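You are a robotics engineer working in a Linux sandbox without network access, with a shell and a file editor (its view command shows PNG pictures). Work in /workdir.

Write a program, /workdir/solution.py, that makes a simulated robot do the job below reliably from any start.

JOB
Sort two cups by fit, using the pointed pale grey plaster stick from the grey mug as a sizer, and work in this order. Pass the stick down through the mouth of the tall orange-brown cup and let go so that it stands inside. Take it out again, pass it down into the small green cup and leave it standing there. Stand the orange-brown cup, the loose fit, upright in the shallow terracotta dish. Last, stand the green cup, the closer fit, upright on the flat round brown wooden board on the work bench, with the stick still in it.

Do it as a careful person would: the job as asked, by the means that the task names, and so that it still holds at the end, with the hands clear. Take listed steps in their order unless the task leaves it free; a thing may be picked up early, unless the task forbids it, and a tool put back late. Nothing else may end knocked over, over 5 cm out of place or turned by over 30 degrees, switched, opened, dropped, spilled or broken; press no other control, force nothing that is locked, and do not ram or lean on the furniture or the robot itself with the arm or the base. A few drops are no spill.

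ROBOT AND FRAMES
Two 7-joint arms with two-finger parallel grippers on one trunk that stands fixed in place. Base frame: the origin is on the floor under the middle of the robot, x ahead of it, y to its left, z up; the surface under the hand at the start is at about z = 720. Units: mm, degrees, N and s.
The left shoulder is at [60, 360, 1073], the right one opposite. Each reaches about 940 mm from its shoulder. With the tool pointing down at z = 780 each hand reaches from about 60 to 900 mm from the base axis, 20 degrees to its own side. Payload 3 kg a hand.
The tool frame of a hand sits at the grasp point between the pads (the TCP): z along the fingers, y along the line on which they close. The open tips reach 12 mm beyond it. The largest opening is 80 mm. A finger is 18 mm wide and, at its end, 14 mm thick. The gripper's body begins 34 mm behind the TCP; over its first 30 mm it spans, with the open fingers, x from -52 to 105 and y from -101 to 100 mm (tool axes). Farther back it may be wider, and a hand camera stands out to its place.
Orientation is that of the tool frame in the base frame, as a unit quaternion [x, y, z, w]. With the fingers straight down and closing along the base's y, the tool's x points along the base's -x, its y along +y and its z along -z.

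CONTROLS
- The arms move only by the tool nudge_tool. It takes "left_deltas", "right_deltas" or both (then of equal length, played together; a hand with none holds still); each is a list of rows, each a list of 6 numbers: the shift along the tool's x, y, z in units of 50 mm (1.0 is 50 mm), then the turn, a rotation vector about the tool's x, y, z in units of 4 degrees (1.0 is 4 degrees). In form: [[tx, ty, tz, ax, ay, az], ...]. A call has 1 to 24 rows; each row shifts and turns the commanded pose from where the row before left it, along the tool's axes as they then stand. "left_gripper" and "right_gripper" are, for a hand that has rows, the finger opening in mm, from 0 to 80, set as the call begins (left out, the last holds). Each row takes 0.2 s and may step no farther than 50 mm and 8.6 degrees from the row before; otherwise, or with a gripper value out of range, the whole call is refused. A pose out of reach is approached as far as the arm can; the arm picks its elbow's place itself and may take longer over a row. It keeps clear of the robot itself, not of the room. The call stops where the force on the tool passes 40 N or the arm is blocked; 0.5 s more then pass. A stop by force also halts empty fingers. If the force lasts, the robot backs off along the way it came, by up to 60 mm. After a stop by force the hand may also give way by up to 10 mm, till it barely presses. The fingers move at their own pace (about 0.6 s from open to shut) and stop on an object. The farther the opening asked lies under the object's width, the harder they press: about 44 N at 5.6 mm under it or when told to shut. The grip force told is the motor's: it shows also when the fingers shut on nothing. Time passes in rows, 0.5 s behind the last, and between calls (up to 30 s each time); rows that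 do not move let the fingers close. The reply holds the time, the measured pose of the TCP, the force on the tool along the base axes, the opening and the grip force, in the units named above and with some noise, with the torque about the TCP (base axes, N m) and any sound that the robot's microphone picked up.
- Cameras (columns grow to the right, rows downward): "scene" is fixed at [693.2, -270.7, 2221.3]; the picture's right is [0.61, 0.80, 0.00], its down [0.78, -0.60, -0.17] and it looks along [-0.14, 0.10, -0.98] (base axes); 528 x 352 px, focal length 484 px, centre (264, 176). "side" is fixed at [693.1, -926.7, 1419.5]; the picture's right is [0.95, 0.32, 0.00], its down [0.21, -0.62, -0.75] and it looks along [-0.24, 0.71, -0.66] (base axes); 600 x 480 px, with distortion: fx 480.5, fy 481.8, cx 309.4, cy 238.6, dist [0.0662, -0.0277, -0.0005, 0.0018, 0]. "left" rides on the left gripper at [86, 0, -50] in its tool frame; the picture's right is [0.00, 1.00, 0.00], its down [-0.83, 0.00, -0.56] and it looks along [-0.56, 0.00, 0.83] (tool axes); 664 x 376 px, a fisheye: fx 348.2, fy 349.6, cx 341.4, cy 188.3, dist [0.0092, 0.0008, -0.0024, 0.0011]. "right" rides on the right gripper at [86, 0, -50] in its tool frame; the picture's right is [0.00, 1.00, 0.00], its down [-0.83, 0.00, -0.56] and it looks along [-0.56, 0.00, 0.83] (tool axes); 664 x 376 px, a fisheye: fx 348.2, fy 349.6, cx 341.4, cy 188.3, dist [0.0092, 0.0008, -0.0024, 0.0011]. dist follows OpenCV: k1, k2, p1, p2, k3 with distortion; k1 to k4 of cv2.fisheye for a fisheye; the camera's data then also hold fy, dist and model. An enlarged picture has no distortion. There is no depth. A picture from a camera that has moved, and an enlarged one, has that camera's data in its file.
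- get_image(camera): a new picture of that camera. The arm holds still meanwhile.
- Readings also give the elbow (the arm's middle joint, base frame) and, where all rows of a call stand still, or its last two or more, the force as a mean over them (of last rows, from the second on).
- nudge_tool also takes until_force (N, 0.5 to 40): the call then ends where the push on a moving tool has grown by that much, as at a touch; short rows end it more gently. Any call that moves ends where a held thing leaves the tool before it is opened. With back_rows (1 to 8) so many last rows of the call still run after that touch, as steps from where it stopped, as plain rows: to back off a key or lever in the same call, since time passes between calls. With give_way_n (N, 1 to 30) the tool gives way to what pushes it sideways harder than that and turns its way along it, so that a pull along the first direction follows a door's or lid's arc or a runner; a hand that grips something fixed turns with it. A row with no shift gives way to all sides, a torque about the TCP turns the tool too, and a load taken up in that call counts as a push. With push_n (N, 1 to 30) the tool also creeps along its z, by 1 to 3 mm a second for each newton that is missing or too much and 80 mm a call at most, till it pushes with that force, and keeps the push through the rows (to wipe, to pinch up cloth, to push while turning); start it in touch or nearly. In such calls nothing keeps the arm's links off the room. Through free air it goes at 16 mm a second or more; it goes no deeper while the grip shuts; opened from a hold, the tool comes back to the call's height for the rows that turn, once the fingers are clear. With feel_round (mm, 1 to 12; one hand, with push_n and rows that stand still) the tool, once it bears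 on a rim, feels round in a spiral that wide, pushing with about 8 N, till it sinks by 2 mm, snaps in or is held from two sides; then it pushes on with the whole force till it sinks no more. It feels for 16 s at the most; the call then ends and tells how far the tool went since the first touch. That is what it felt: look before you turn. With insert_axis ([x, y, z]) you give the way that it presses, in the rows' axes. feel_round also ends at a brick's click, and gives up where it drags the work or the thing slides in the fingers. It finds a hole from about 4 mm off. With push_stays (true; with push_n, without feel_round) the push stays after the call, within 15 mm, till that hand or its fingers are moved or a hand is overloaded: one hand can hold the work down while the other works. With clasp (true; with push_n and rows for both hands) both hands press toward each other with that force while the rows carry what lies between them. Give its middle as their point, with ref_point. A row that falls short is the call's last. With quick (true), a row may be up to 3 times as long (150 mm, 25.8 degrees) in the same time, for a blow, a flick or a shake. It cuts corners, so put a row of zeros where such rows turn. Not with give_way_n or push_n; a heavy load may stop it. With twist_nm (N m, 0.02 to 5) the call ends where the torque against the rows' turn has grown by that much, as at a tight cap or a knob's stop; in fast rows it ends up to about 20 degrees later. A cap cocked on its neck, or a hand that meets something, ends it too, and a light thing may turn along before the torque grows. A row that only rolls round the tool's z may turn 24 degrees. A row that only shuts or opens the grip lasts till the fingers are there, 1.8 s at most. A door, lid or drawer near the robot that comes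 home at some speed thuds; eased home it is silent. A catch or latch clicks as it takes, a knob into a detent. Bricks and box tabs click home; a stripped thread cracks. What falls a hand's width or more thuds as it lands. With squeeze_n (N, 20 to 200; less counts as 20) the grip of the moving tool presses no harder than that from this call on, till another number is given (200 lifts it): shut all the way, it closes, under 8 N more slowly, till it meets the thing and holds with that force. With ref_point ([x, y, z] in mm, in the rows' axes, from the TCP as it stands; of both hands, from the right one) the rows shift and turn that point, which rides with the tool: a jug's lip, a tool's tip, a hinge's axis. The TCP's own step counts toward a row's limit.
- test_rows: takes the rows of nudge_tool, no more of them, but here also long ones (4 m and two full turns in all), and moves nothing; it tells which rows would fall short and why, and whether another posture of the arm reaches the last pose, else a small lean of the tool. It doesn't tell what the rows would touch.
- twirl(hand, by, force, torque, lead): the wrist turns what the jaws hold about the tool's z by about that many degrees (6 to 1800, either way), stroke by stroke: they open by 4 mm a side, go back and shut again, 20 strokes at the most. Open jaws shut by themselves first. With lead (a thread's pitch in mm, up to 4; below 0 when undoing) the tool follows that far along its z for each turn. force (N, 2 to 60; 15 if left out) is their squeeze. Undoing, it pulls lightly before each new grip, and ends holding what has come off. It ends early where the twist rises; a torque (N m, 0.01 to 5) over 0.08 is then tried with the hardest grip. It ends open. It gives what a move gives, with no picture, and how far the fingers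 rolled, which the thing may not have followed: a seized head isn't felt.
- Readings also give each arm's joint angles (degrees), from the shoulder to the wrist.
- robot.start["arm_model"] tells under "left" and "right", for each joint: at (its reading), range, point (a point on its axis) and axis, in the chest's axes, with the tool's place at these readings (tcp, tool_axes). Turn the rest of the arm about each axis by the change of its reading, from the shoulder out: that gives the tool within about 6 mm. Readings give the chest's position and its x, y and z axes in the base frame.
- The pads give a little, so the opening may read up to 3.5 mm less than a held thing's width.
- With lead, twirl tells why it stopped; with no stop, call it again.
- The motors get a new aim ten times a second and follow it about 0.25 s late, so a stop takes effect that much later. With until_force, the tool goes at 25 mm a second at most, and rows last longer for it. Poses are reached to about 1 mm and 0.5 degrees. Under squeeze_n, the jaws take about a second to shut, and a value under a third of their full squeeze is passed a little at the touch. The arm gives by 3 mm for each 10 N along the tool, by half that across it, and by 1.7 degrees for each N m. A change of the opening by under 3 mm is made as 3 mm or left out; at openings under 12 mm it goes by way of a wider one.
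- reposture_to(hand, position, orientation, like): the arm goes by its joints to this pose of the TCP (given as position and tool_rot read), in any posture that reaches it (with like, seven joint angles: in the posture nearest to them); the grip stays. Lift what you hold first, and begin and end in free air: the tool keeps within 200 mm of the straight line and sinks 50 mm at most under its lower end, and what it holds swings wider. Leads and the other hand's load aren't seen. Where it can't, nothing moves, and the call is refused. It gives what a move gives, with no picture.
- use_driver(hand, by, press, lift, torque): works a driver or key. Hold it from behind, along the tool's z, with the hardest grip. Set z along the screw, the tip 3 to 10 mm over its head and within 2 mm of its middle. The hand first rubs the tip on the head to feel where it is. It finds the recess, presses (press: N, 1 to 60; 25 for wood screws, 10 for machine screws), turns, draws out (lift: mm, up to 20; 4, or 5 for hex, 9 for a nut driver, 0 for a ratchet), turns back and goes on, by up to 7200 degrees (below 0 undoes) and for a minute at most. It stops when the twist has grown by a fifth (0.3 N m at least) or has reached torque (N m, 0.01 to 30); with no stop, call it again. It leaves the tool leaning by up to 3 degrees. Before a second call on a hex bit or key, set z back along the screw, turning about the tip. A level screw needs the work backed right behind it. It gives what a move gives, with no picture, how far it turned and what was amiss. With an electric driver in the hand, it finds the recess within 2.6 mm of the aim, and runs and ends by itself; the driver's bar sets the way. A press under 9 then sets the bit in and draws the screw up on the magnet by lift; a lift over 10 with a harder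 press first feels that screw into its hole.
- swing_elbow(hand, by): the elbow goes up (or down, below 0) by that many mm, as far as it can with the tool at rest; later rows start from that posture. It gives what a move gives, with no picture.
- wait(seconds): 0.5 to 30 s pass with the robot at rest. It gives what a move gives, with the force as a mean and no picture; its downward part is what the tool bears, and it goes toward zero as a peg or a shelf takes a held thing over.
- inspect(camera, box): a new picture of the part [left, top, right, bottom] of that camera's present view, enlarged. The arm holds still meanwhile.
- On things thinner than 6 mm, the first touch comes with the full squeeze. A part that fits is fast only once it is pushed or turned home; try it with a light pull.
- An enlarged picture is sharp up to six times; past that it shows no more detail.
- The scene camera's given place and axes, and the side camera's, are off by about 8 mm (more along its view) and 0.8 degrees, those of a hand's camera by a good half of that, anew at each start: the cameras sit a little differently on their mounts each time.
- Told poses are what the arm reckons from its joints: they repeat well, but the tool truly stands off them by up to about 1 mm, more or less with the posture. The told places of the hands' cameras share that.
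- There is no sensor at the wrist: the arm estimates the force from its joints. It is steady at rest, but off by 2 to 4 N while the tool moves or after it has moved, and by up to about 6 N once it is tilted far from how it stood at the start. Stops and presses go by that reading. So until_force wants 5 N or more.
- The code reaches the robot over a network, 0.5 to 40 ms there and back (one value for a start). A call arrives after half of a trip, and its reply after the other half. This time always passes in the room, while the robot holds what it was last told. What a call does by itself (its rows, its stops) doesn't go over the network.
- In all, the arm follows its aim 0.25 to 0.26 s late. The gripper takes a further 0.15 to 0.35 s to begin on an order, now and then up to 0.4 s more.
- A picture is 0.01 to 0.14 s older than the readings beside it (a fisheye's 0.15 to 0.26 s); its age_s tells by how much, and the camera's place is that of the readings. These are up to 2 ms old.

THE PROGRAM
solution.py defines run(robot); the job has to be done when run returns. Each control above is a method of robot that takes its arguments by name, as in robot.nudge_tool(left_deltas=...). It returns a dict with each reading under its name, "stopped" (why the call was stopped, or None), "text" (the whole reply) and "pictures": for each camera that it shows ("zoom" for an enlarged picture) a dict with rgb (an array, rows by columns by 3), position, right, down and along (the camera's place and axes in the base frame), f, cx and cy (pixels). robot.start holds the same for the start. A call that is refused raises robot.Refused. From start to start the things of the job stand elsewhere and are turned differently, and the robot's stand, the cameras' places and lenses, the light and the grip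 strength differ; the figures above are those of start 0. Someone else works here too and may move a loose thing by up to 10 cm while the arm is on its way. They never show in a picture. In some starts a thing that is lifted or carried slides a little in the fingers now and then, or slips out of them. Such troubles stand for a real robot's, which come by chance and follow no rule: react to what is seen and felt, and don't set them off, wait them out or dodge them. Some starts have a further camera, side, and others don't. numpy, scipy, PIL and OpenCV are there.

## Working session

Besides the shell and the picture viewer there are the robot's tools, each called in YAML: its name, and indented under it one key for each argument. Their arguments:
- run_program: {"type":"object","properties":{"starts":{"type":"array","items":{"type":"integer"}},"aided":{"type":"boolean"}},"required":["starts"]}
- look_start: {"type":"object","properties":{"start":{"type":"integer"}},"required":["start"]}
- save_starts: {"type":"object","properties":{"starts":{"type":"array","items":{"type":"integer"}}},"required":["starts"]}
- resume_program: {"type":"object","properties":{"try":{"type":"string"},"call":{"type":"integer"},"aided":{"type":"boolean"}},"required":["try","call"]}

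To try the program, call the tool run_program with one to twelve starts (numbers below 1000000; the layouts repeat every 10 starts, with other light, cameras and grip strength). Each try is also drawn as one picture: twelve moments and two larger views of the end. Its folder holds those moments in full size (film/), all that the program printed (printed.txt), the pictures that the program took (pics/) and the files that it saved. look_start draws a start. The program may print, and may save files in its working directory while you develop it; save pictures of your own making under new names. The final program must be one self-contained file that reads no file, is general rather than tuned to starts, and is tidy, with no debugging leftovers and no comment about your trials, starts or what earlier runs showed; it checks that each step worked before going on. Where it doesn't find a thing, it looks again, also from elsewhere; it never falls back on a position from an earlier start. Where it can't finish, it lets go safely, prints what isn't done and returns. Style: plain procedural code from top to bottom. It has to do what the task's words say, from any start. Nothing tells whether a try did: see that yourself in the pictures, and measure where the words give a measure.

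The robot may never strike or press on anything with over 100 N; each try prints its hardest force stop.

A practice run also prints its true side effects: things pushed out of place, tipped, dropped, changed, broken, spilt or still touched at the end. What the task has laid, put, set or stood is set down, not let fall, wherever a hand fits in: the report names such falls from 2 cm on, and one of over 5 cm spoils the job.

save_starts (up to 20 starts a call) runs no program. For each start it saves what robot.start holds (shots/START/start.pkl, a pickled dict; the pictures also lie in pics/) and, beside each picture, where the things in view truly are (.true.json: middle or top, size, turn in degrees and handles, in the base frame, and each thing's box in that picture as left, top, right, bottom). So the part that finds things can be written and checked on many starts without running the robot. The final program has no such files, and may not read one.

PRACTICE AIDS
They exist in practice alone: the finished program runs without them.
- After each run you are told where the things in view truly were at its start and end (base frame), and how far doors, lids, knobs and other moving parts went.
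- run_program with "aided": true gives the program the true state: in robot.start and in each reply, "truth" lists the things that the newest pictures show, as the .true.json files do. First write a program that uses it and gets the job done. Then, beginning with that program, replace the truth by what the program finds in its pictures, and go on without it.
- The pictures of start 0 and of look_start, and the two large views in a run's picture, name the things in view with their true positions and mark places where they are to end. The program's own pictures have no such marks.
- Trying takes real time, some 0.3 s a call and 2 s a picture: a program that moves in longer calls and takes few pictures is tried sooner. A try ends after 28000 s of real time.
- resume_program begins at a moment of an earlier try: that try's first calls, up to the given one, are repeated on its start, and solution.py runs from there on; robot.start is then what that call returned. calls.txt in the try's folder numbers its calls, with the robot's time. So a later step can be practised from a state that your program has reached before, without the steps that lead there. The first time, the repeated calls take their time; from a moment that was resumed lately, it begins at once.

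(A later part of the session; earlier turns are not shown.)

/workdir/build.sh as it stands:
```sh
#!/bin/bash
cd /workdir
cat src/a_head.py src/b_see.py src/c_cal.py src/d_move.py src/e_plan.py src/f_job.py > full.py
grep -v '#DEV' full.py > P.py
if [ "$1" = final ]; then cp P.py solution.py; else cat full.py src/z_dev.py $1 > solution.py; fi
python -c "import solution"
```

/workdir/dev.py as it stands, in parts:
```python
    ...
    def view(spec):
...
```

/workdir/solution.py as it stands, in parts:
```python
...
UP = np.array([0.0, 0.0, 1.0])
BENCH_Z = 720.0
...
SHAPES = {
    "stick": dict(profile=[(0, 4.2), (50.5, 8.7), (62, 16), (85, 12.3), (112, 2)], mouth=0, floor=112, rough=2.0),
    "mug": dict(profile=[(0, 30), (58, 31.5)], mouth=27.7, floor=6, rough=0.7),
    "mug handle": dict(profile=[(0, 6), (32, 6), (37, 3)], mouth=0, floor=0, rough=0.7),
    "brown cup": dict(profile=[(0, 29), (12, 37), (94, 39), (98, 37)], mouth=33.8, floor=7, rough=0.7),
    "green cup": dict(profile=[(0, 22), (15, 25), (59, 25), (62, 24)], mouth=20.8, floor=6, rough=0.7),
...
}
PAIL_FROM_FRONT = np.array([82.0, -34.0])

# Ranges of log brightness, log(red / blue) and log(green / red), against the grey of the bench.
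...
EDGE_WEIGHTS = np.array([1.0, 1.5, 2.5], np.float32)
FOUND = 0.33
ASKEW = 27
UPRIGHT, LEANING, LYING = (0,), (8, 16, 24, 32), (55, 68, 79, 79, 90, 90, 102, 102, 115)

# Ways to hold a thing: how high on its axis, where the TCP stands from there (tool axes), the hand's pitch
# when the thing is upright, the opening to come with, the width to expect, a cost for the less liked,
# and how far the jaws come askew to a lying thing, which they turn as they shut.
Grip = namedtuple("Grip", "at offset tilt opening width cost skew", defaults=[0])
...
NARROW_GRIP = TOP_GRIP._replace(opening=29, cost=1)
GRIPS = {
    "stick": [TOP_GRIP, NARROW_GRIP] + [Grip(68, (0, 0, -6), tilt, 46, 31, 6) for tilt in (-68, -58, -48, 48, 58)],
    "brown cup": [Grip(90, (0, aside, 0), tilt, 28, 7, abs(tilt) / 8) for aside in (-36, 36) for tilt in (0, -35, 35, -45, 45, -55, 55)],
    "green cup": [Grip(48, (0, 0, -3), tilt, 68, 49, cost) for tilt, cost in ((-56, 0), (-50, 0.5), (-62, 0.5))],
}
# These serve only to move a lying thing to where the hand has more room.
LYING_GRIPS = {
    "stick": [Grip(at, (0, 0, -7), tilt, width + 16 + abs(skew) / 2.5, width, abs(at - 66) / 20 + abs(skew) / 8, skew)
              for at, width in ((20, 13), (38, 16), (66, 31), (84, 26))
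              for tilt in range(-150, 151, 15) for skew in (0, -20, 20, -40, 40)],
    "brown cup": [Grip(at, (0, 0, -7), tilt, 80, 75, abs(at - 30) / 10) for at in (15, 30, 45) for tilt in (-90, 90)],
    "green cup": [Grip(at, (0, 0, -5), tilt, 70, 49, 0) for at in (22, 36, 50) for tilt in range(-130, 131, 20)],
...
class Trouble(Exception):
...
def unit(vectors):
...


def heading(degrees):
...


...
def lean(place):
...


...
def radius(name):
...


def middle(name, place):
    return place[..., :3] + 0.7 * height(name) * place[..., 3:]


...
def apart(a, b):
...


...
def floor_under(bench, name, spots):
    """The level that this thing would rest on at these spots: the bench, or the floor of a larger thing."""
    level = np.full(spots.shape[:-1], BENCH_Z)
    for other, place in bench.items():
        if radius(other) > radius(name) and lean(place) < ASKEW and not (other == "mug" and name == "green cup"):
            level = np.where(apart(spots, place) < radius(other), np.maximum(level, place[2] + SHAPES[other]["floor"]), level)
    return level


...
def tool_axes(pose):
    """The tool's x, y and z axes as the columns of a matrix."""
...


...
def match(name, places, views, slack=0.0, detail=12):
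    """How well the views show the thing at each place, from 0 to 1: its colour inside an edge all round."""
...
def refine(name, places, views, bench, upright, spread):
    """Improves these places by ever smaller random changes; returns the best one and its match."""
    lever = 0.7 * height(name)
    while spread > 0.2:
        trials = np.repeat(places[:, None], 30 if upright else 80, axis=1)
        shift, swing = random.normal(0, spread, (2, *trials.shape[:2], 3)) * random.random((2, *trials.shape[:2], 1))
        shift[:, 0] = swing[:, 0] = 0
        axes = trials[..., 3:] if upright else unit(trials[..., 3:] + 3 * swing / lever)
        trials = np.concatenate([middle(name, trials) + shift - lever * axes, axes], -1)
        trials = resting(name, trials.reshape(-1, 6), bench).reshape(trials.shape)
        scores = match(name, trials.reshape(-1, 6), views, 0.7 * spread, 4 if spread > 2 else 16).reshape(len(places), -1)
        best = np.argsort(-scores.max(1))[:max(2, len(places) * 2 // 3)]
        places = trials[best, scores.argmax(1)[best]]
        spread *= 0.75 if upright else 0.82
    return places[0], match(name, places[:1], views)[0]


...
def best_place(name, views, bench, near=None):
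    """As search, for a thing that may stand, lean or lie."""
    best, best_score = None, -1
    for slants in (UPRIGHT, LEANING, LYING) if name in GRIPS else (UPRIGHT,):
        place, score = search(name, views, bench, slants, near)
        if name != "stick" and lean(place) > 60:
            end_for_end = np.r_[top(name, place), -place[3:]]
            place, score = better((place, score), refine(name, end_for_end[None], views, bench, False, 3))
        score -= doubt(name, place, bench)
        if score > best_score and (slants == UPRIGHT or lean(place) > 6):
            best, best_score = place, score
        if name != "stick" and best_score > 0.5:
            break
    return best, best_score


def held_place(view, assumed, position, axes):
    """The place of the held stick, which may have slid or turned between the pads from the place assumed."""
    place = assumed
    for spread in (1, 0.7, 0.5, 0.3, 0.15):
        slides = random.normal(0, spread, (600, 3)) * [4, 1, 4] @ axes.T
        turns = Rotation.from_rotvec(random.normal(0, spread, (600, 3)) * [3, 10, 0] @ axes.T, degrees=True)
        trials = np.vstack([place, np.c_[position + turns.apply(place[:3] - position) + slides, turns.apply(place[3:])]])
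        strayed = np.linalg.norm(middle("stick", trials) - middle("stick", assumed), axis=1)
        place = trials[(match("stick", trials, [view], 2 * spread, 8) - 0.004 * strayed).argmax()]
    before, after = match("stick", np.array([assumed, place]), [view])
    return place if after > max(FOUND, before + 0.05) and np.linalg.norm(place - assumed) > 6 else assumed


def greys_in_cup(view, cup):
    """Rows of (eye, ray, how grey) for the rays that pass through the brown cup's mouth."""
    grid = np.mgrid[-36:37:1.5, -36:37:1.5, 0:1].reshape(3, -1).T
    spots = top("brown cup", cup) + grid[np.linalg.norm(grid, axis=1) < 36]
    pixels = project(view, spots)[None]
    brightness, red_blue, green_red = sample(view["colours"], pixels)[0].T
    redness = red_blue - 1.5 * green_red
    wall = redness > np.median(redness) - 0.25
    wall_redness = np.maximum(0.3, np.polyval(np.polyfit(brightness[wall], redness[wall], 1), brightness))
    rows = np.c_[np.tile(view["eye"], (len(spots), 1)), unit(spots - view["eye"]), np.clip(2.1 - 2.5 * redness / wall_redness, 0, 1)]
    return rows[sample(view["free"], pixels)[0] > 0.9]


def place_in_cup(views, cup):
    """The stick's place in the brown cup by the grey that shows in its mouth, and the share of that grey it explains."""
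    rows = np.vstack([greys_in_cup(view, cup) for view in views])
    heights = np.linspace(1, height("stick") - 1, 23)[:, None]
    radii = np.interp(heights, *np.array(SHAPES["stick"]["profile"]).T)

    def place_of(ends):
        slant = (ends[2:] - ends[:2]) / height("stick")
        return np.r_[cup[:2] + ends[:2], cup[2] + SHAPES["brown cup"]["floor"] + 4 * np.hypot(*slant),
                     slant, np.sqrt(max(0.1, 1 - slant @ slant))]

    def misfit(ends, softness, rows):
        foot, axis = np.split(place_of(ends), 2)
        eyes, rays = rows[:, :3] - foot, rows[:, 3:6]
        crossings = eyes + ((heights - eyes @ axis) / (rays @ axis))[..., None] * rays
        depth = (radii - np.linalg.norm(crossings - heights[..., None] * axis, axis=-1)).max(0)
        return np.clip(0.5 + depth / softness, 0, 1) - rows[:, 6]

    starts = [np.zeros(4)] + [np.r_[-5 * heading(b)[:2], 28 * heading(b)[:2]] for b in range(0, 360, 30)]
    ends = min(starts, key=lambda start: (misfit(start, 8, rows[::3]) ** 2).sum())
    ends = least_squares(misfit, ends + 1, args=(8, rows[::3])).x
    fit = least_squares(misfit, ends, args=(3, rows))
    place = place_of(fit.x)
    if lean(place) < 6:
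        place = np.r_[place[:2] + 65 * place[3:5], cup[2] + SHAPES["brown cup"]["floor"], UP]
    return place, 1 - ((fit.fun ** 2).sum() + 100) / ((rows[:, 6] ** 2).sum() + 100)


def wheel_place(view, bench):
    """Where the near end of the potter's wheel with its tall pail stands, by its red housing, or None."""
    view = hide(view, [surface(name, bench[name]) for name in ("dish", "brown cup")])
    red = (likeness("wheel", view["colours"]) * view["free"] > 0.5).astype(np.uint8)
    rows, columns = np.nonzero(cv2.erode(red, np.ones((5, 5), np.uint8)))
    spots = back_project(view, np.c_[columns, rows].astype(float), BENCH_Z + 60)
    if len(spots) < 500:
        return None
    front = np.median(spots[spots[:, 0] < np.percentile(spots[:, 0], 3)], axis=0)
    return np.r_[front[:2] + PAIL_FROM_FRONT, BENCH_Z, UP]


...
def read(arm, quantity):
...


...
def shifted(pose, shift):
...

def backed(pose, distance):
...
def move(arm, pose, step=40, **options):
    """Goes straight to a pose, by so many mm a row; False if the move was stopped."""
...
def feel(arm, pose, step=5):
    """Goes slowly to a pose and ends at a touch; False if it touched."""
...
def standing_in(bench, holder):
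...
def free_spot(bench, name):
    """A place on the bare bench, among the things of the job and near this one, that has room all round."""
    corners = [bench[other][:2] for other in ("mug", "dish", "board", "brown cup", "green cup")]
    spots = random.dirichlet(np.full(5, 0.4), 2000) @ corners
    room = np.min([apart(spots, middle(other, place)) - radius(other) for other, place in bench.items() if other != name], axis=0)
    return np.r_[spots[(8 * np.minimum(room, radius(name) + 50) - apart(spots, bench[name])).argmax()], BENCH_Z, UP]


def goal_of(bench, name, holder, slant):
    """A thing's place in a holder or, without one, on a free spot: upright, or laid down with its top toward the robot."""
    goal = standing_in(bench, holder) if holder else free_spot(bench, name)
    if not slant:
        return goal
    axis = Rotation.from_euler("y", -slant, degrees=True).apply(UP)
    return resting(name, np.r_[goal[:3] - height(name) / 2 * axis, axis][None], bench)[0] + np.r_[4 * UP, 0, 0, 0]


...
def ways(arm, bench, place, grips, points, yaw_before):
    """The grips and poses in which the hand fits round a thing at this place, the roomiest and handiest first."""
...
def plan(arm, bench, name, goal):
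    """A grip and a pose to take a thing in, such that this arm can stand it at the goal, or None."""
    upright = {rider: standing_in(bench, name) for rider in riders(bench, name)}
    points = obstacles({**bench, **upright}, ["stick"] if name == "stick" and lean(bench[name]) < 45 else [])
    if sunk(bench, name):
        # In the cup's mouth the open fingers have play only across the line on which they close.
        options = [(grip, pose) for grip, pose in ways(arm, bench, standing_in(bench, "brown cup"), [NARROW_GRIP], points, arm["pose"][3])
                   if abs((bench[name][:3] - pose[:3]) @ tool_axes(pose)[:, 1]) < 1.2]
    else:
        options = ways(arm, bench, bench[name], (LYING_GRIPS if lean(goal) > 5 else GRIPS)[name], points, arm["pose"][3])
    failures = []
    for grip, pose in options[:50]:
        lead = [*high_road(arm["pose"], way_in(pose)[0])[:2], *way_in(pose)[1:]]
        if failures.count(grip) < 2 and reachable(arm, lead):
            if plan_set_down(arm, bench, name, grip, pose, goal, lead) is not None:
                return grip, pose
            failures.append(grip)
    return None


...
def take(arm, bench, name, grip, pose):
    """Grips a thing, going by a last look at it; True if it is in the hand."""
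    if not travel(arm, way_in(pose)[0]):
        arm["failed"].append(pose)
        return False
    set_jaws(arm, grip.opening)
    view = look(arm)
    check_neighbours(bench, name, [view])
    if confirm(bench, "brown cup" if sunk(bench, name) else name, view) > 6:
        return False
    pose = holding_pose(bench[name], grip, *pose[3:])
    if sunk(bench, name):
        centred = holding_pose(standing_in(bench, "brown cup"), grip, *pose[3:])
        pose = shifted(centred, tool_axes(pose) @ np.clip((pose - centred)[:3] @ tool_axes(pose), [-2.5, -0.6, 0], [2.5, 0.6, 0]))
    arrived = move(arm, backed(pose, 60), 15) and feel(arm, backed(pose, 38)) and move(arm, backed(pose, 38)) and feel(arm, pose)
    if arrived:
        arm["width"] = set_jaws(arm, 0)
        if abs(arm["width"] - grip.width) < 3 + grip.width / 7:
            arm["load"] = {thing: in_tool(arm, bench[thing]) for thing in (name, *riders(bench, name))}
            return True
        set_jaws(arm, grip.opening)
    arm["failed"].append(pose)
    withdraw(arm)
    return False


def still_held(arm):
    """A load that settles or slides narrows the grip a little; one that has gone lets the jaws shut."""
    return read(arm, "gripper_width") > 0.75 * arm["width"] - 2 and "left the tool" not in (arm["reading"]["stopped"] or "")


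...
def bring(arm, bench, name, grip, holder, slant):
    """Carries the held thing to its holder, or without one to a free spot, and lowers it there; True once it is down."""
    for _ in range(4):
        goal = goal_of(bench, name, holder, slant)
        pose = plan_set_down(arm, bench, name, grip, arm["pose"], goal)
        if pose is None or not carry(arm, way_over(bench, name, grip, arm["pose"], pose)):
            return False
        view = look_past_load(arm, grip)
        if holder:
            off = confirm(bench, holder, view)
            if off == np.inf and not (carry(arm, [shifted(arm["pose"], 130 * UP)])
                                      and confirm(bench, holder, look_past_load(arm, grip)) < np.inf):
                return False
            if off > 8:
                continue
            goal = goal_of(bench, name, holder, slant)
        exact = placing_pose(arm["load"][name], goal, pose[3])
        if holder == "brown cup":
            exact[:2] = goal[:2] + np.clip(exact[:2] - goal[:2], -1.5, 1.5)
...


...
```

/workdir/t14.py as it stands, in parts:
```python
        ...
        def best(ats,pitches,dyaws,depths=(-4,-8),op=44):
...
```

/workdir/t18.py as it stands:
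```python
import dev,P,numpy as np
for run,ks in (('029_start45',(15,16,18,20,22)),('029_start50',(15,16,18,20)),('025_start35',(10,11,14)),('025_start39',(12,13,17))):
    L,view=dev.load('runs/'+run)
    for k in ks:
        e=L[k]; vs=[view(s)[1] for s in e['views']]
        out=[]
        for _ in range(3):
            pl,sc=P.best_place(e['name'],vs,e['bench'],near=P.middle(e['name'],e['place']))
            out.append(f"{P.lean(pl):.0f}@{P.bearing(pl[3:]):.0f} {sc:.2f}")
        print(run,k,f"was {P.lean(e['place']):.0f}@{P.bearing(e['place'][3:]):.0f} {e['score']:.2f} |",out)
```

```bash
cd /workdir && python - <<'EOF'
def sub(f, a, b):
    s = open(f).read(); assert s.count(a) == 1, (f, a, s.count(a)); open(f, 'w').write(s.replace(a, b))
A, B, C, D, E, F = ['src/' + n + '.py' for n in ('a_head', 'b_see', 'c_cal', 'd_move', 'e_plan', 'f_job')]
sub(B, """        if name != "stick" and lean(place) > 60:""", """        if name != "stick" and slants == LYING:""")
sub(B, """        if name != "stick" and best_score > 0.5:""", """        if name != "stick" and slants == UPRIGHT and score > 0.5:""")

sub(A, """    "brown cup": [Grip(90, (0, aside, 0), tilt, 28, 7, abs(tilt) / 8) for aside in (-36, 36) for tilt in (0, -35, 35, -45, 45, -55, 55)],
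""", """    "brown cup": [Grip(90, (0, aside, 0), tilt, 28, 7, abs(tilt) / 8)
                  for aside in (-36, 36) for tilt in (0, -35, 35, -45, 45, -55, 55)],
""")
sub(A, """        if radius(other) > radius(name) and lean(place) < ASKEW and not (other == "mug" and name == "green cup"):
            level = np.where(apart(spots, place) < radius(other), np.maximum(level, place[2] + SHAPES[other]["floor"]), level)
""", """        if radius(other) > radius(name) and lean(place) < ASKEW and not (other == "mug" and name == "green cup"):
            floor = place[2] + SHAPES[other]["floor"]
            level = np.where(apart(spots, place) < radius(other), np.maximum(level, floor), level)
""")
sub(A, """FOUND = 0.33
ASKEW = 27
UPRIGHT, LEANING, LYING = (0,), (8, 16, 24, 32), (55, 68, 79, 79, 90, 90, 102, 102, 115)
""", """FOUND = 0.33

# The slants from which the search for a thing sets out, and the most that a cup can lean on an edge and still stand.
UPRIGHT, LEANING, LYING = (0,), (8, 16, 24, 32), (55, 68, 79, 79, 90, 90, 102, 102, 115)
ASKEW = 27
""")
sub(A, """PAIL_FROM_FRONT = np.array([82.0, -34.0])
""", """# The pail on the potter's wheel, the one tall obstacle, stands this far from the front of the wheel's housing.
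PAIL_FROM_FRONT = np.array([82.0, -34.0])
""")
sub(A, """def middle(name, place):
""", """def middle(name, place):
    \"\"\"The middle of the part that a camera above sees best.\"\"\"
""")
sub(B, """        scores = match(name, trials.reshape(-1, 6), views, 0.7 * spread, 4 if spread > 2 else 16).reshape(len(places), -1)
""", """        detail = 4 if spread > 2 else 16
        scores = match(name, trials.reshape(-1, 6), views, 0.7 * spread, detail).reshape(len(places), -1)
""")
sub(B, """        trials = np.vstack([place, np.c_[position + turns.apply(place[:3] - position) + slides, turns.apply(place[3:])]])
""", """        feet = position + turns.apply(place[:3] - position) + slides
        trials = np.vstack([place, np.c_[feet, turns.apply(place[3:])]])
""")
sub(B, """    rows = np.c_[np.tile(view["eye"], (len(spots), 1)), unit(spots - view["eye"]), np.clip(2.1 - 2.5 * redness / wall_redness, 0, 1)]
""", """    greyness = np.clip(2.1 - 2.5 * redness / wall_redness, 0, 1)
    rows = np.c_[np.tile(view["eye"], (len(spots), 1)), unit(spots - view["eye"]), greyness]
""")
sub(B, """    \"\"\"The stick's place in the brown cup by the grey that shows in its mouth, and the share of that grey it explains.\"\"\"
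""", """    \"\"\"The stick's place in the brown cup by the grey that shows in its mouth, and the share of it explained.\"\"\"
""")
sub(B, """    starts = [np.zeros(4)] + [np.r_[-5 * heading(b)[:2], 28 * heading(b)[:2]] for b in range(0, 360, 30)]
    ends = min(starts, key=lambda start: (misfit(start, 8, rows[::3]) ** 2).sum())
""", """    seeds = [np.zeros(4)] + [np.r_[-5 * heading(b)[:2], 28 * heading(b)[:2]] for b in range(0, 360, 30)]
    ends = min(seeds, key=lambda seed: (misfit(seed, 8, rows[::3]) ** 2).sum())
""")
sub(B, """    \"\"\"Where the near end of the potter's wheel with its tall pail stands, by its red housing, or None.\"\"\"
""", """    \"\"\"Where the tall pail on the potter's wheel stands, by the wheel's red housing, or None.\"\"\"
""")
sub(E, """    room = np.min([apart(spots, middle(other, place)) - radius(other) for other, place in bench.items() if other != name], axis=0)
    return np.r_[spots[(8 * np.minimum(room, radius(name) + 50) - apart(spots, bench[name])).argmax()], BENCH_Z, UP]
""", """    gaps = [apart(spots, middle(other, place)) - radius(other) for other, place in bench.items() if other != name]
    room = np.minimum(np.min(gaps, axis=0), radius(name) + 50)
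    return np.r_[spots[(8 * room - apart(spots, bench[name])).argmax()], BENCH_Z, UP]
""")
sub(E, """    \"\"\"A thing's place in a holder or, without one, on a free spot: upright, or laid down with its top toward the robot.\"\"\"
""", """    \"\"\"A thing's place in a holder or, without one, on a free spot: upright, or lying with its top toward the robot.\"\"\"
""")
sub(E, """        options = [(grip, pose) for grip, pose in ways(arm, bench, standing_in(bench, "brown cup"), [NARROW_GRIP], points, arm["pose"][3])
                   if abs((bench[name][:3] - pose[:3]) @ tool_axes(pose)[:, 1]) < 1.2]
    else:
        options = ways(arm, bench, bench[name], (LYING_GRIPS if lean(goal) > 5 else GRIPS)[name], points, arm["pose"][3])
""", """        options = ways(arm, bench, standing_in(bench, "brown cup"), [NARROW_GRIP], points, arm["pose"][3])
        options = [(grip, pose) for grip, pose in options
                   if abs((bench[name][:3] - pose[:3]) @ tool_axes(pose)[:, 1]) < 1.2]
    else:
        grips = LYING_GRIPS[name] if lean(goal) > 5 else GRIPS[name]
        options = ways(arm, bench, bench[name], grips, points, arm["pose"][3])
""")
sub(F, """        pose = shifted(centred, tool_axes(pose) @ np.clip((pose - centred)[:3] @ tool_axes(pose), [-2.5, -0.6, 0], [2.5, 0.6, 0]))
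    arrived = move(arm, backed(pose, 60), 15) and feel(arm, backed(pose, 38)) and move(arm, backed(pose, 38)) and feel(arm, pose)
""", """        aside = np.clip((pose - centred)[:3] @ tool_axes(pose), [-2.5, -0.6, 0], [2.5, 0.6, 0])
        pose = shifted(centred, tool_axes(pose) @ aside)
    near = backed(pose, 38)
    arrived = move(arm, backed(pose, 60), 15) and feel(arm, near) and move(arm, near) and feel(arm, pose)
""")
sub(F, """    return read(arm, "gripper_width") > 0.75 * arm["width"] - 2 and "left the tool" not in (arm["reading"]["stopped"] or "")
""", """    felt_to_go = "left the tool" in (arm["reading"]["stopped"] or "")
    return not felt_to_go and read(arm, "gripper_width") > 0.75 * arm["width"] - 2
""")
sub(F, """    \"\"\"Carries the held thing to its holder, or without one to a free spot, and lowers it there; True once it is down.\"\"\"
""", """    \"\"\"Carries the held thing to its holder, or without one to a free spot, and lowers it; True once it is down.\"\"\"
""")
EOF
./build.sh final; awk 'length>120 {print FILENAME": "FNR": "length}' src/[a-f]_*.py; python t18.py | cut -c1-110
python - <<'EOF'
import ast,re
s=open('/workdir/solution.py').read(); t=ast.parse(s)
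names=[n.name for n in t.body if isinstance(n,(ast.FunctionDef,ast.ClassDef))]+[x.id for n in t.body if isinstance(n,ast.Assign) for tt in n.targets for x in ast.walk(tt) if isinstance(x,ast.Name)]
for n in names:
    c=len(re.findall(r'\b'+n+r'\b',s))
    if c<2: print('unused',n)
for n in t.body:
    if isinstance(n,ast.FunctionDef):
        used={x.id for x in ast.walk(n) if isinstance(x,ast.Name) and isinstance(x.ctx,ast.Load)}
        for a in n.args.args:
            if a.arg not in used: print('unused arg',n.name,a.arg)
        for x in ast.walk(n):
            if isinstance(x,ast.Name) and isinstance(x.ctx,ast.Store) and x.id not in used and x.id!='_': print('unused var',n.name,x.id)
print(len(s.splitlines()))
EOF
```

```text
029_start45 15 was 88@-134 0.63 | ['88@-134 0.63', '88@-134 0.63', '88@-134 0.63']
029_start45 16 was 94@46 0.59 | ['88@-134 0.64', '88@-134 0.64', '88@-134 0.64']
029_start45 18 was 89@-19 0.64 | ['89@-19 0.64', '89@-19 0.64', '89@-19 0.64']
029_start45 20 was 94@1 0.59 | ['89@-178 0.62', '89@-178 0.62', '89@-178 0.62']
029_start45 22 was 89@179 0.62 | ['89@180 0.62', '88@180 0.62', '89@179 0.62']
029_start50 15 was 88@-118 0.62 | ['88@-118 0.62', '88@-118 0.62', '88@-118 0.62']
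029_start50 16 was 93@62 0.57 | ['89@-118 0.63', '89@-118 0.63', '89@-118 0.63']
029_start50 18 was 89@-118 0.63 | ['89@-118 0.63', '89@-118 0.63', '89@-117 0.63']
029_start50 20 was 89@-116 0.62 | ['89@-116 0.62', '89@-116 0.62', '89@-116 0.62']
025_start35 10 was 91@-87 0.46 | ['91@-87 0.46', '91@-87 0.46', '91@-87 0.46']
025_start35 11 was 90@91 0.42 | ['91@-87 0.48', '91@-87 0.48', '91@-87 0.48']
025_start35 14 was 89@0 0.66 | ['89@-0 0.66', '89@-0 0.66', '89@-0 0.66']
025_start39 12 was 89@86 0.64 | ['89@85 0.64', '89@85 0.64', '89@86 0.64']
025_start39 13 was 90@86 0.66 | ['90@86 0.66', '90@86 0.66', '90@86 0.66']
025_start39 17 was 89@179 0.64 | ['89@180 0.64', '89@180 0.64', '89@179 0.64']
unused run
1162
```

```bash
cd /workdir && ./build.sh
```

```text
(no output)
```

run_program:
  starts: [51,52,53,54,55,56,57,58,59,60]
  aided: true

```text
start 51: the program ran to its end; ended at 286 s after 220 calls; force stops 0; side effects: none; picture: runs/030_start51/film.png
truly, at the start (base frame, mm): plaster stopper middle [580.0, -50.0, 782.0], turned -90.0 degrees; brown bisque cup middle [513.0, -188.0, 769.0], turned -178.0 degrees; green cup middle [596.0, 62.0, 751.0], turned -171.0 degrees; terracotta dish middle [557.0, -526.0, 740.0], turned -126.0 degrees; round bat middle [657.0, 201.0, 724.0], turned -89.0 degrees; grey mug middle [599.0, -50.0, 749.0], turned 0.0 degrees; water pail middle [829.0, 358.0, 907.0], turned -90.0 degrees
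truly, at the end (base frame, mm): plaster stopper middle [656.0, 201.0, 792.0], turned -90.0 degrees; brown bisque cup middle [558.0, -525.0, 776.0], turned -177.0 degrees; green cup middle [656.0, 201.0, 760.0], turned -167.0 degrees; terracotta dish middle [557.0, -526.0, 740.0], turned -126.0 degrees; round bat middle [657.0, 201.0, 724.0], turned -89.0 degrees
truly, parts that move: wheel speed knob turns from 0 (shut) to 200 (open) degrees: 0 at the start, 0 to 0 on the way, 0 at the end; wheel direction switch turns from 14 (shut) to -14 (open) degrees: 14 at the start, 14 to 14 on the way, 14 at the end; wheel power switch turns from 14 (shut) to -14 (open) degrees: 14 at the start, 14 to 14 on the way, 14 at the end; banding wheel head turns from 0 (shut) to 360 (open) degrees: -0 at the start, -0 to -0 on the way, -0 at the end; mister trigger turns from 0 (shut) to 20 (open) degrees: -0 at the start, -0 to -0 on the way, -0 at the end
Done: the brown cup stands in the dish, the green cup with the stick on the board.

start 52: the program ran to its end; ended at 365 s after 296 calls; force stops 0; side effects: none; picture: runs/030_start52/film.png
truly, at the start (base frame, mm): plaster stopper middle [630.0, -100.0, 782.0], turned -90.0 degrees; brown bisque cup middle [572.0, -296.0, 769.0], turned -82.0 degrees; green cup middle [642.0, -17.0, 751.0], turned 141.0 degrees; terracotta dish middle [632.0, -578.0, 740.0], turned 8.0 degrees; round bat middle [607.0, 241.0, 724.0], turned -33.0 degrees; water pail middle [879.0, 308.0, 907.0], turned -90.0 degrees; wooden modeling stick middle [795.0, -490.0, 724.0], turned -85.0 degrees; rubber kidney rib middle [829.0, -332.0, 723.0], turned -110.0 degrees; grey mug middle [649.0, -100.0, 749.0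], turned 0.0 degrees
truly, at the end (base frame, mm): plaster stopper middle [608.0, 248.0, 792.0], turned -49.0 degrees; brown bisque cup middle [632.0, -578.0, 776.0], turned -81.0 degrees; green cup middle [606.0, 242.0, 760.0], turned 168.0 degrees; terracotta dish middle [632.0, -578.0, 740.0], turned 8.0 degrees; round bat middle [607.0, 241.0, 724.0], turned -33.0 degrees
truly, parts that move: wheel speed knob turns from 0 (shut) to 200 (open) degrees: 0 at the start, 0 to 0 on the way, 0 at the end; wheel direction switch turns from 14 (shut) to -14 (open) degrees: 14 at the start, 14 to 14 on the way, 14 at the end; wheel power switch turns from 14 (shut) to -14 (open) degrees: 14 at the start, 14 to 14 on the way, 14 at the end; banding wheel head turns from 0 (shut) to 360 (open) degrees: -0 at the start, -0 to -0 on the way, -0 at the end; mister trigger turns from 0 (shut) to 20 (open) degrees: -0 at the start, -0 to -0 on the way, -0 at the end
Done: the brown cup stands in the dish, the green cup with the stick on the board.

start 53: the program ran to its end; ended at 337 s after 256 calls; force stops 0; side effects: none; picture: runs/030_start53/film.png
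truly, at the start (base frame, mm): plaster stopper middle [580.0, -50.0, 782.0], turned -90.0 degrees; brown bisque cup middle [592.0, -197.0, 769.0], turned -83.0 degrees; green cup middle [480.0, 46.0, 751.0], turned 80.0 degrees; terracotta dish middle [562.0, -465.0, 740.0], turned 155.0 degrees; round bat middle [635.0, 306.0, 724.0], turned 83.0 degrees; grey mug middle [599.0, -50.0, 749.0], turned 0.0 degrees; water pail middle [828.0, 358.0, 907.0], turned -90.0 degrees
truly, at the end (base frame, mm): plaster stopper middle [629.0, 309.0, 792.0], turned -65.0 degrees; brown bisque cup middle [562.0, -466.0, 776.0], turned -80.0 degrees; green cup middle [634.0, 304.0, 760.0], turned 102.0 degrees; terracotta dish middle [562.0, -465.0, 740.0], turned 155.0 degrees; round bat middle [635.0, 306.0, 724.0], turned 83.0 degrees
truly, parts that move: wheel speed knob turns from 0 (shut) to 200 (open) degrees: 0 at the start, 0 to 0 on the way, 0 at the end; wheel direction switch turns from 14 (shut) to -14 (open) degrees: 14 at the start, 14 to 14 on the way, 14 at the end; wheel power switch turns from 14 (shut) to -14 (open) degrees: 14 at the start, 14 to 14 on the way, 14 at the end; banding wheel head turns from 0 (shut) to 360 (open) degrees: -0 at the start, -0 to -0 on the way, -0 at the end; mister trigger turns from 0 (shut) to 20 (open) degrees: -0 at the start, -0 to -0 on the way, -0 at the end
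Done: the brown cup stands in the dish, the green cup with the stick on the board.

start 54: the program ran to its end; ended at 311 s after 220 calls; force stops 0; side effects: none; picture: runs/030_start54/film.png
truly, at the start (base frame, mm): plaster stopper middle [630.0, -50.0, 782.0], turned -90.0 degrees; brown bisque cup middle [576.0, -262.0, 769.0], turned 127.0 degrees; green cup middle [666.0, 32.0, 751.0], turned -10.0 degrees; terracotta dish middle [635.0, -521.0, 740.0], turned -33.0 degrees; round bat middle [648.0, 338.0, 724.0], turned 48.0 degrees; water pail middle [878.0, 358.0, 907.0], turned -90.0 degrees; grey mug middle [649.0, -50.0, 749.0], turned 0.0 degrees; wooden modeling stick middle [795.0, -440.0, 724.0], turned -85.0 degrees; throwing sponge middle [830.0, -40.0, 732.0]
truly, at the end (base frame, mm): plaster stopper middle [654.0, 334.0, 792.0], turned -71.0 degrees; brown bisque cup middle [635.0, -523.0, 776.0], turned 130.0 degrees; green cup middle [648.0, 337.0, 760.0], turned 6.0 degrees; terracotta dish middle [635.0, -521.0, 740.0], turned -33.0 degrees; round bat middle [648.0, 338.0, 724.0], turned 48.0 degrees
truly, parts that move: wheel speed knob turns from 0 (shut) to 200 (open) degrees: 0 at the start, 0 to 0 on the way, 0 at the end; wheel direction switch turns from 14 (shut) to -14 (open) degrees: 14 at the start, 14 to 14 on the way, 14 at the end; wheel power switch turns from 14 (shut) to -14 (open) degrees: 14 at the start, 14 to 14 on the way, 14 at the end; banding wheel head turns from 0 (shut) to 360 (open) degrees: -0 at the start, -0 to -0 on the way, -0 at the end; mister trigger turns from 0 (shut) to 20 (open) degrees: -0 at the start, -0 to -0 on the way, -0 at the end
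Done: the brown cup stands in the dish, the green cup with the stick on the board.

start 55: the program ran to its end; ended at 292 s after 220 calls; force stops 0; side effects: none; picture: runs/030_start55/film.png
truly, at the start (base frame, mm): plaster stopper middle [580.0, -50.0, 782.0], turned -90.0 degrees; brown bisque cup middle [561.0, -291.0, 769.0], turned 41.0 degrees; green cup middle [500.0, -26.0, 751.0], turned -94.0 degrees; terracotta dish middle [579.0, -472.0, 740.0], turned 97.0 degrees; round bat middle [679.0, 167.0, 724.0], turned 120.0 degrees; grey mug middle [599.0, -50.0, 749.0], turned 0.0 degrees; wooden modeling stick middle [745.0, -440.0, 724.0], turned -85.0 degrees
truly, at the end (base frame, mm): plaster stopper middle [685.0, 172.0, 792.0], turned -96.0 degrees; brown bisque cup middle [579.0, -472.0, 776.0], turned 42.0 degrees; green cup middle [680.0, 167.0, 760.0], turned -98.0 degrees; terracotta dish middle [579.0, -472.0, 740.0], turned 97.0 degrees; round bat middle [679.0, 167.0, 724.0], turned 120.0 degrees
truly, parts that move: wheel speed knob turns from 0 (shut) to 200 (open) degrees: 0 at the start, 0 to 0 on the way, 0 at the end; wheel direction switch turns from 14 (shut) to -14 (open) degrees: 14 at the start, 14 to 14 on the way, 14 at the end; wheel power switch turns from 14 (shut) to -14 (open) degrees: 14 at the start, 14 to 14 on the way, 14 at the end; banding wheel head turns from 0 (shut) to 360 (open) degrees: -0 at the start, -0 to -0 on the way, -0 at the end; mister trigger turns from 0 (shut) to 20 (open) degrees: -0 at the start, -0 to -0 on the way, -0 at the end
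Done: the brown cup stands in the dish, the green cup with the stick on the board.

start 56: the program ran to its end; ended at 300 s after 232 calls; force stops 0; side effects: none; picture: runs/030_start56/film.png
truly, at the start (base frame, mm): plaster stopper middle [580.0, -50.0, 782.0], turned -90.0 degrees; brown bisque cup middle [624.0, -203.0, 769.0], turned -77.0 degrees; green cup middle [699.0, -4.0, 751.0], turned 140.0 degrees; terracotta dish middle [601.0, -487.0, 740.0], turned -3.0 degrees; round bat middle [612.0, 304.0, 724.0], turned -30.0 degrees; water pail middle [828.0, 358.0, 907.0], turned -90.0 degrees; grey mug middle [599.0, -50.0, 749.0], turned 0.0 degrees; small porcelain lump middle [900.0, 101.0, 750.0]; wheel speed knob middle [822.0, 565.0, 836.0], turned to 0.0 degrees (shut 0.0, open 200.0)
truly, at the end (base frame, mm): plaster stopper middle [609.0, 295.0, 792.0], turned -80.0 degrees; brown bisque cup middle [601.0, -488.0, 776.0], turned -74.0 degrees; green cup middle [610.0, 302.0, 760.0], turned 141.0 degrees; terracotta dish middle [601.0, -487.0, 740.0], turned -3.0 degrees; round bat middle [612.0, 304.0, 724.0], turned -30.0 degrees
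truly, parts that move: wheel speed knob turns from 0 (shut) to 200 (open) degrees: 0 at the start, 0 to 0 on the way, 0 at the end; wheel direction switch turns from 14 (shut) to -14 (open) degrees: 14 at the start, 14 to 14 on the way, 14 at the end; wheel power switch turns from 14 (shut) to -14 (open) degrees: 14 at the start, 14 to 14 on the way, 14 at the end; banding wheel head turns from 0 (shut) to 360 (open) degrees: -0 at the start, -0 to -0 on the way, -0 at the end; mister trigger turns from 0 (shut) to 20 (open) degrees: -0 at the start, -0 to -0 on the way, -0 at the end
Done: the brown cup stands in the dish, the green cup with the stick on the board.

start 57: the program ran to its end; ended at 332 s after 246 calls; force stops 0; side effects: none; picture: runs/030_start57/film.png
truly, at the start (base frame, mm): plaster stopper middle [580.0, 0.0, 782.0], turned -90.0 degrees; brown bisque cup middle [505.0, -209.0, 769.0], turned -31.0 degrees; green cup middle [612.0, 132.0, 751.0], turned -48.0 degrees; terracotta dish middle [554.0, -420.0, 740.0], turned -42.0 degrees; round bat middle [624.0, 337.0, 724.0], turned 74.0 degrees; grey mug middle [599.0, 0.0, 749.0], turned 0.0 degrees; water pail middle [829.0, 408.0, 907.0], turned -90.0 degrees; rubber kidney rib middle [779.0, -232.0, 723.0], turned -110.0 degrees; wooden modeling stick middle [745.0, -390.0, 724.0], turned -85.0 degrees; wooden rib middle [773.0, -99.0, 723.0], turned -78.0 degrees; banding wheel head middle [880.0, -420.0, 796.0], turned to -0.0 degrees (shut 0.0, open 360.0)
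truly, at the end (base frame, mm): plaster stopper middle [618.0, 332.0, 792.0], turned -103.0 degrees; brown bisque cup middle [555.0, -420.0, 776.0], turned -21.0 degrees; green cup middle [623.0, 336.0, 760.0], turned -64.0 degrees; terracotta dish middle [554.0, -420.0, 740.0], turned -42.0 degrees; round bat middle [624.0, 337.0, 724.0], turned 74.0 degrees
truly, parts that move: banding wheel head turns from 0 (shut) to 360 (open) degrees: -0 at the start, -0 to -0 on the way, -0 at the end; wheel speed knob turns from 0 (shut) to 200 (open) degrees: 0 at the start, 0 to 0 on the way, 0 at the end; wheel direction switch turns from 14 (shut) to -14 (open) degrees: 14 at the start, 14 to 14 on the way, 14 at the end; wheel power switch turns from 14 (shut) to -14 (open) degrees: 14 at the start, 14 to 14 on the way, 14 at the end; mister trigger turns from 0 (shut) to 20 (open) degrees: -0 at the start, -0 to -0 on the way, -0 at the end
Done: the brown cup stands in the dish, the green cup with the stick on the board.

start 58: the program ran to its end; ended at 371 s after 293 calls; force stops 0; side effects: none; picture: runs/030_start58/film.png
truly, at the start (base frame, mm): plaster stopper middle [580.0, -50.0, 782.0], turned -90.0 degrees; brown bisque cup middle [640.0, -188.0, 769.0], turned 57.0 degrees; green cup middle [688.0, 85.0, 751.0], turned 108.0 degrees; terracotta dish middle [572.0, -425.0, 740.0], turned 8.0 degrees; round bat middle [576.0, 473.0, 724.0], turned -1.0 degrees; water pail middle [829.0, 358.0, 907.0], turned -90.0 degrees; small porcelain lump middle [900.0, 101.0, 750.0]; rubber kidney rib middle [779.0, -282.0, 723.0], turned -110.0 degrees; grey mug middle [599.0, -50.0, 749.0], turned 0.0 degrees; wooden rib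 middle [773.0, -149.0, 723.0], turned -78.0 degrees
truly, at the end (base frame, mm): plaster stopper middle [575.0, 473.0, 792.0], turned -82.0 degrees; brown bisque cup middle [574.0, -425.0, 776.0], turned 55.0 degrees; green cup middle [575.0, 473.0, 760.0], turned 124.0 degrees; terracotta dish middle [572.0, -425.0, 740.0], turned 8.0 degrees; round bat middle [576.0, 473.0, 724.0], turned -1.0 degrees
truly, parts that move: wheel speed knob turns from 0 (shut) to 200 (open) degrees: 0 at the start, 0 to 0 on the way, 0 at the end; wheel direction switch turns from 14 (shut) to -14 (open) degrees: 14 at the start, 14 to 14 on the way, 14 at the end; wheel power switch turns from 14 (shut) to -14 (open) degrees: 14 at the start, 14 to 14 on the way, 14 at the end; banding wheel head turns from 0 (shut) to 360 (open) degrees: -0 at the start, -0 to -0 on the way, -0 at the end; mister trigger turns from 0 (shut) to 20 (open) degrees: -0 at the start, -0 to -0 on the way, -0 at the end
Done: the brown cup stands in the dish, the green cup with the stick on the board.

start 59: the program ran to its end; ended at 290 s after 220 calls; force stops 0; side effects: none; picture: runs/030_start59/film.png
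truly, at the start (base frame, mm): plaster stopper middle [630.0, -50.0, 782.0], turned -90.0 degrees; brown bisque cup middle [568.0, -162.0, 769.0], turned 133.0 degrees; green cup middle [558.0, 42.0, 751.0], turned 61.0 degrees; terracotta dish middle [604.0, -347.0, 740.0], turned -167.0 degrees; round bat middle [708.0, 380.0, 724.0], turned -75.0 degrees; water pail middle [879.0, 358.0, 907.0], turned -90.0 degrees; grey mug middle [649.0, -50.0, 749.0], turned 0.0 degrees; rubber kidney rib middle [829.0, -282.0, 723.0], turned -110.0 degrees; wooden rib middle [823.0, -149.0, 723.0], turned -78.0 degrees; wooden modeling stick middle [795.0, -440.0, 724.0], turned -85.0 degrees
truly, at the end (base frame, mm): plaster stopper middle [701.0, 382.0, 792.0], turned -89.0 degrees; brown bisque cup middle [604.0, -348.0, 776.0], turned 135.0 degrees; green cup middle [707.0, 379.0, 760.0], turned 55.0 degrees; terracotta dish middle [604.0, -347.0, 740.0], turned -167.0 degrees; round bat middle [708.0, 380.0, 724.0], turned -75.0 degrees
truly, parts that move: wheel speed knob turns from 0 (shut) to 200 (open) degrees: 0 at the start, 0 to 0 on the way, 0 at the end; wheel direction switch turns from 14 (shut) to -14 (open) degrees: 14 at the start, 14 to 14 on the way, 14 at the end; wheel power switch turns from 14 (shut) to -14 (open) degrees: 14 at the start, 14 to 14 on the way, 14 at the end; banding wheel head turns from 0 (shut) to 360 (open) degrees: -0 at the start, -0 to -0 on the way, -0 at the end
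Done: the brown cup stands in the dish, the green cup with the stick on the board.

start 60: the program ran to its end; ended at 303 s after 225 calls; force stops 0; side effects: none; picture: runs/030_start60/film.png
truly, at the start (base frame, mm): plaster stopper middle [530.0, -100.0, 782.0], turned -90.0 degrees; brown bisque cup middle [483.0, -214.0, 769.0], turned -173.0 degrees; green cup middle [431.0, -9.0, 751.0], turned -175.0 degrees; terracotta dish middle [563.0, -469.0, 740.0], turned 7.0 degrees; round bat middle [573.0, 216.0, 724.0], turned 97.0 degrees; water pail middle [779.0, 308.0, 907.0], turned -90.0 degrees; grey mug middle [549.0, -100.0, 749.0], turned 0.0 degrees; rubber kidney rib middle [729.0, -332.0, 723.0], turned -110.0 degrees; wooden modeling stick middle [695.0, -490.0, 724.0], turned -85.0 degrees; wooden rib middle [723.0, -199.0, 723.0], turned -78.0 degrees; throwing sponge middle [730.0, -90.0, 732.0]
truly, at the end (base frame, mm): plaster stopper middle [570.0, 215.0, 792.0], turned -98.0 degrees; brown bisque cup middle [562.0, -467.0, 776.0], turned -178.0 degrees; green cup middle [571.0, 216.0, 760.0], turned -177.0 degrees; terracotta dish middle [563.0, -469.0, 740.0], turned 7.0 degrees; round bat middle [573.0, 216.0, 724.0], turned 97.0 degrees
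truly, parts that move: wheel speed knob turns from 0 (shut) to 200 (open) degrees: 0 at the start, 0 to 0 on the way, 0 at the end; wheel direction switch turns from 14 (shut) to -14 (open) degrees: 14 at the start, 14 to 14 on the way, 14 at the end; wheel power switch turns from 14 (shut) to -14 (open) degrees: 14 at the start, 14 to 14 on the way, 14 at the end; banding wheel head turns from 0 (shut) to 360 (open) degrees: -0 at the start, -0 to -0 on the way, -0 at the end; mister trigger turns from 0 (shut) to 20 (open) degrees: -0 at the start, -0 to -0 on the way, -0 at the end
Done: the brown cup stands in the dish, the green cup with the stick on the board.
```

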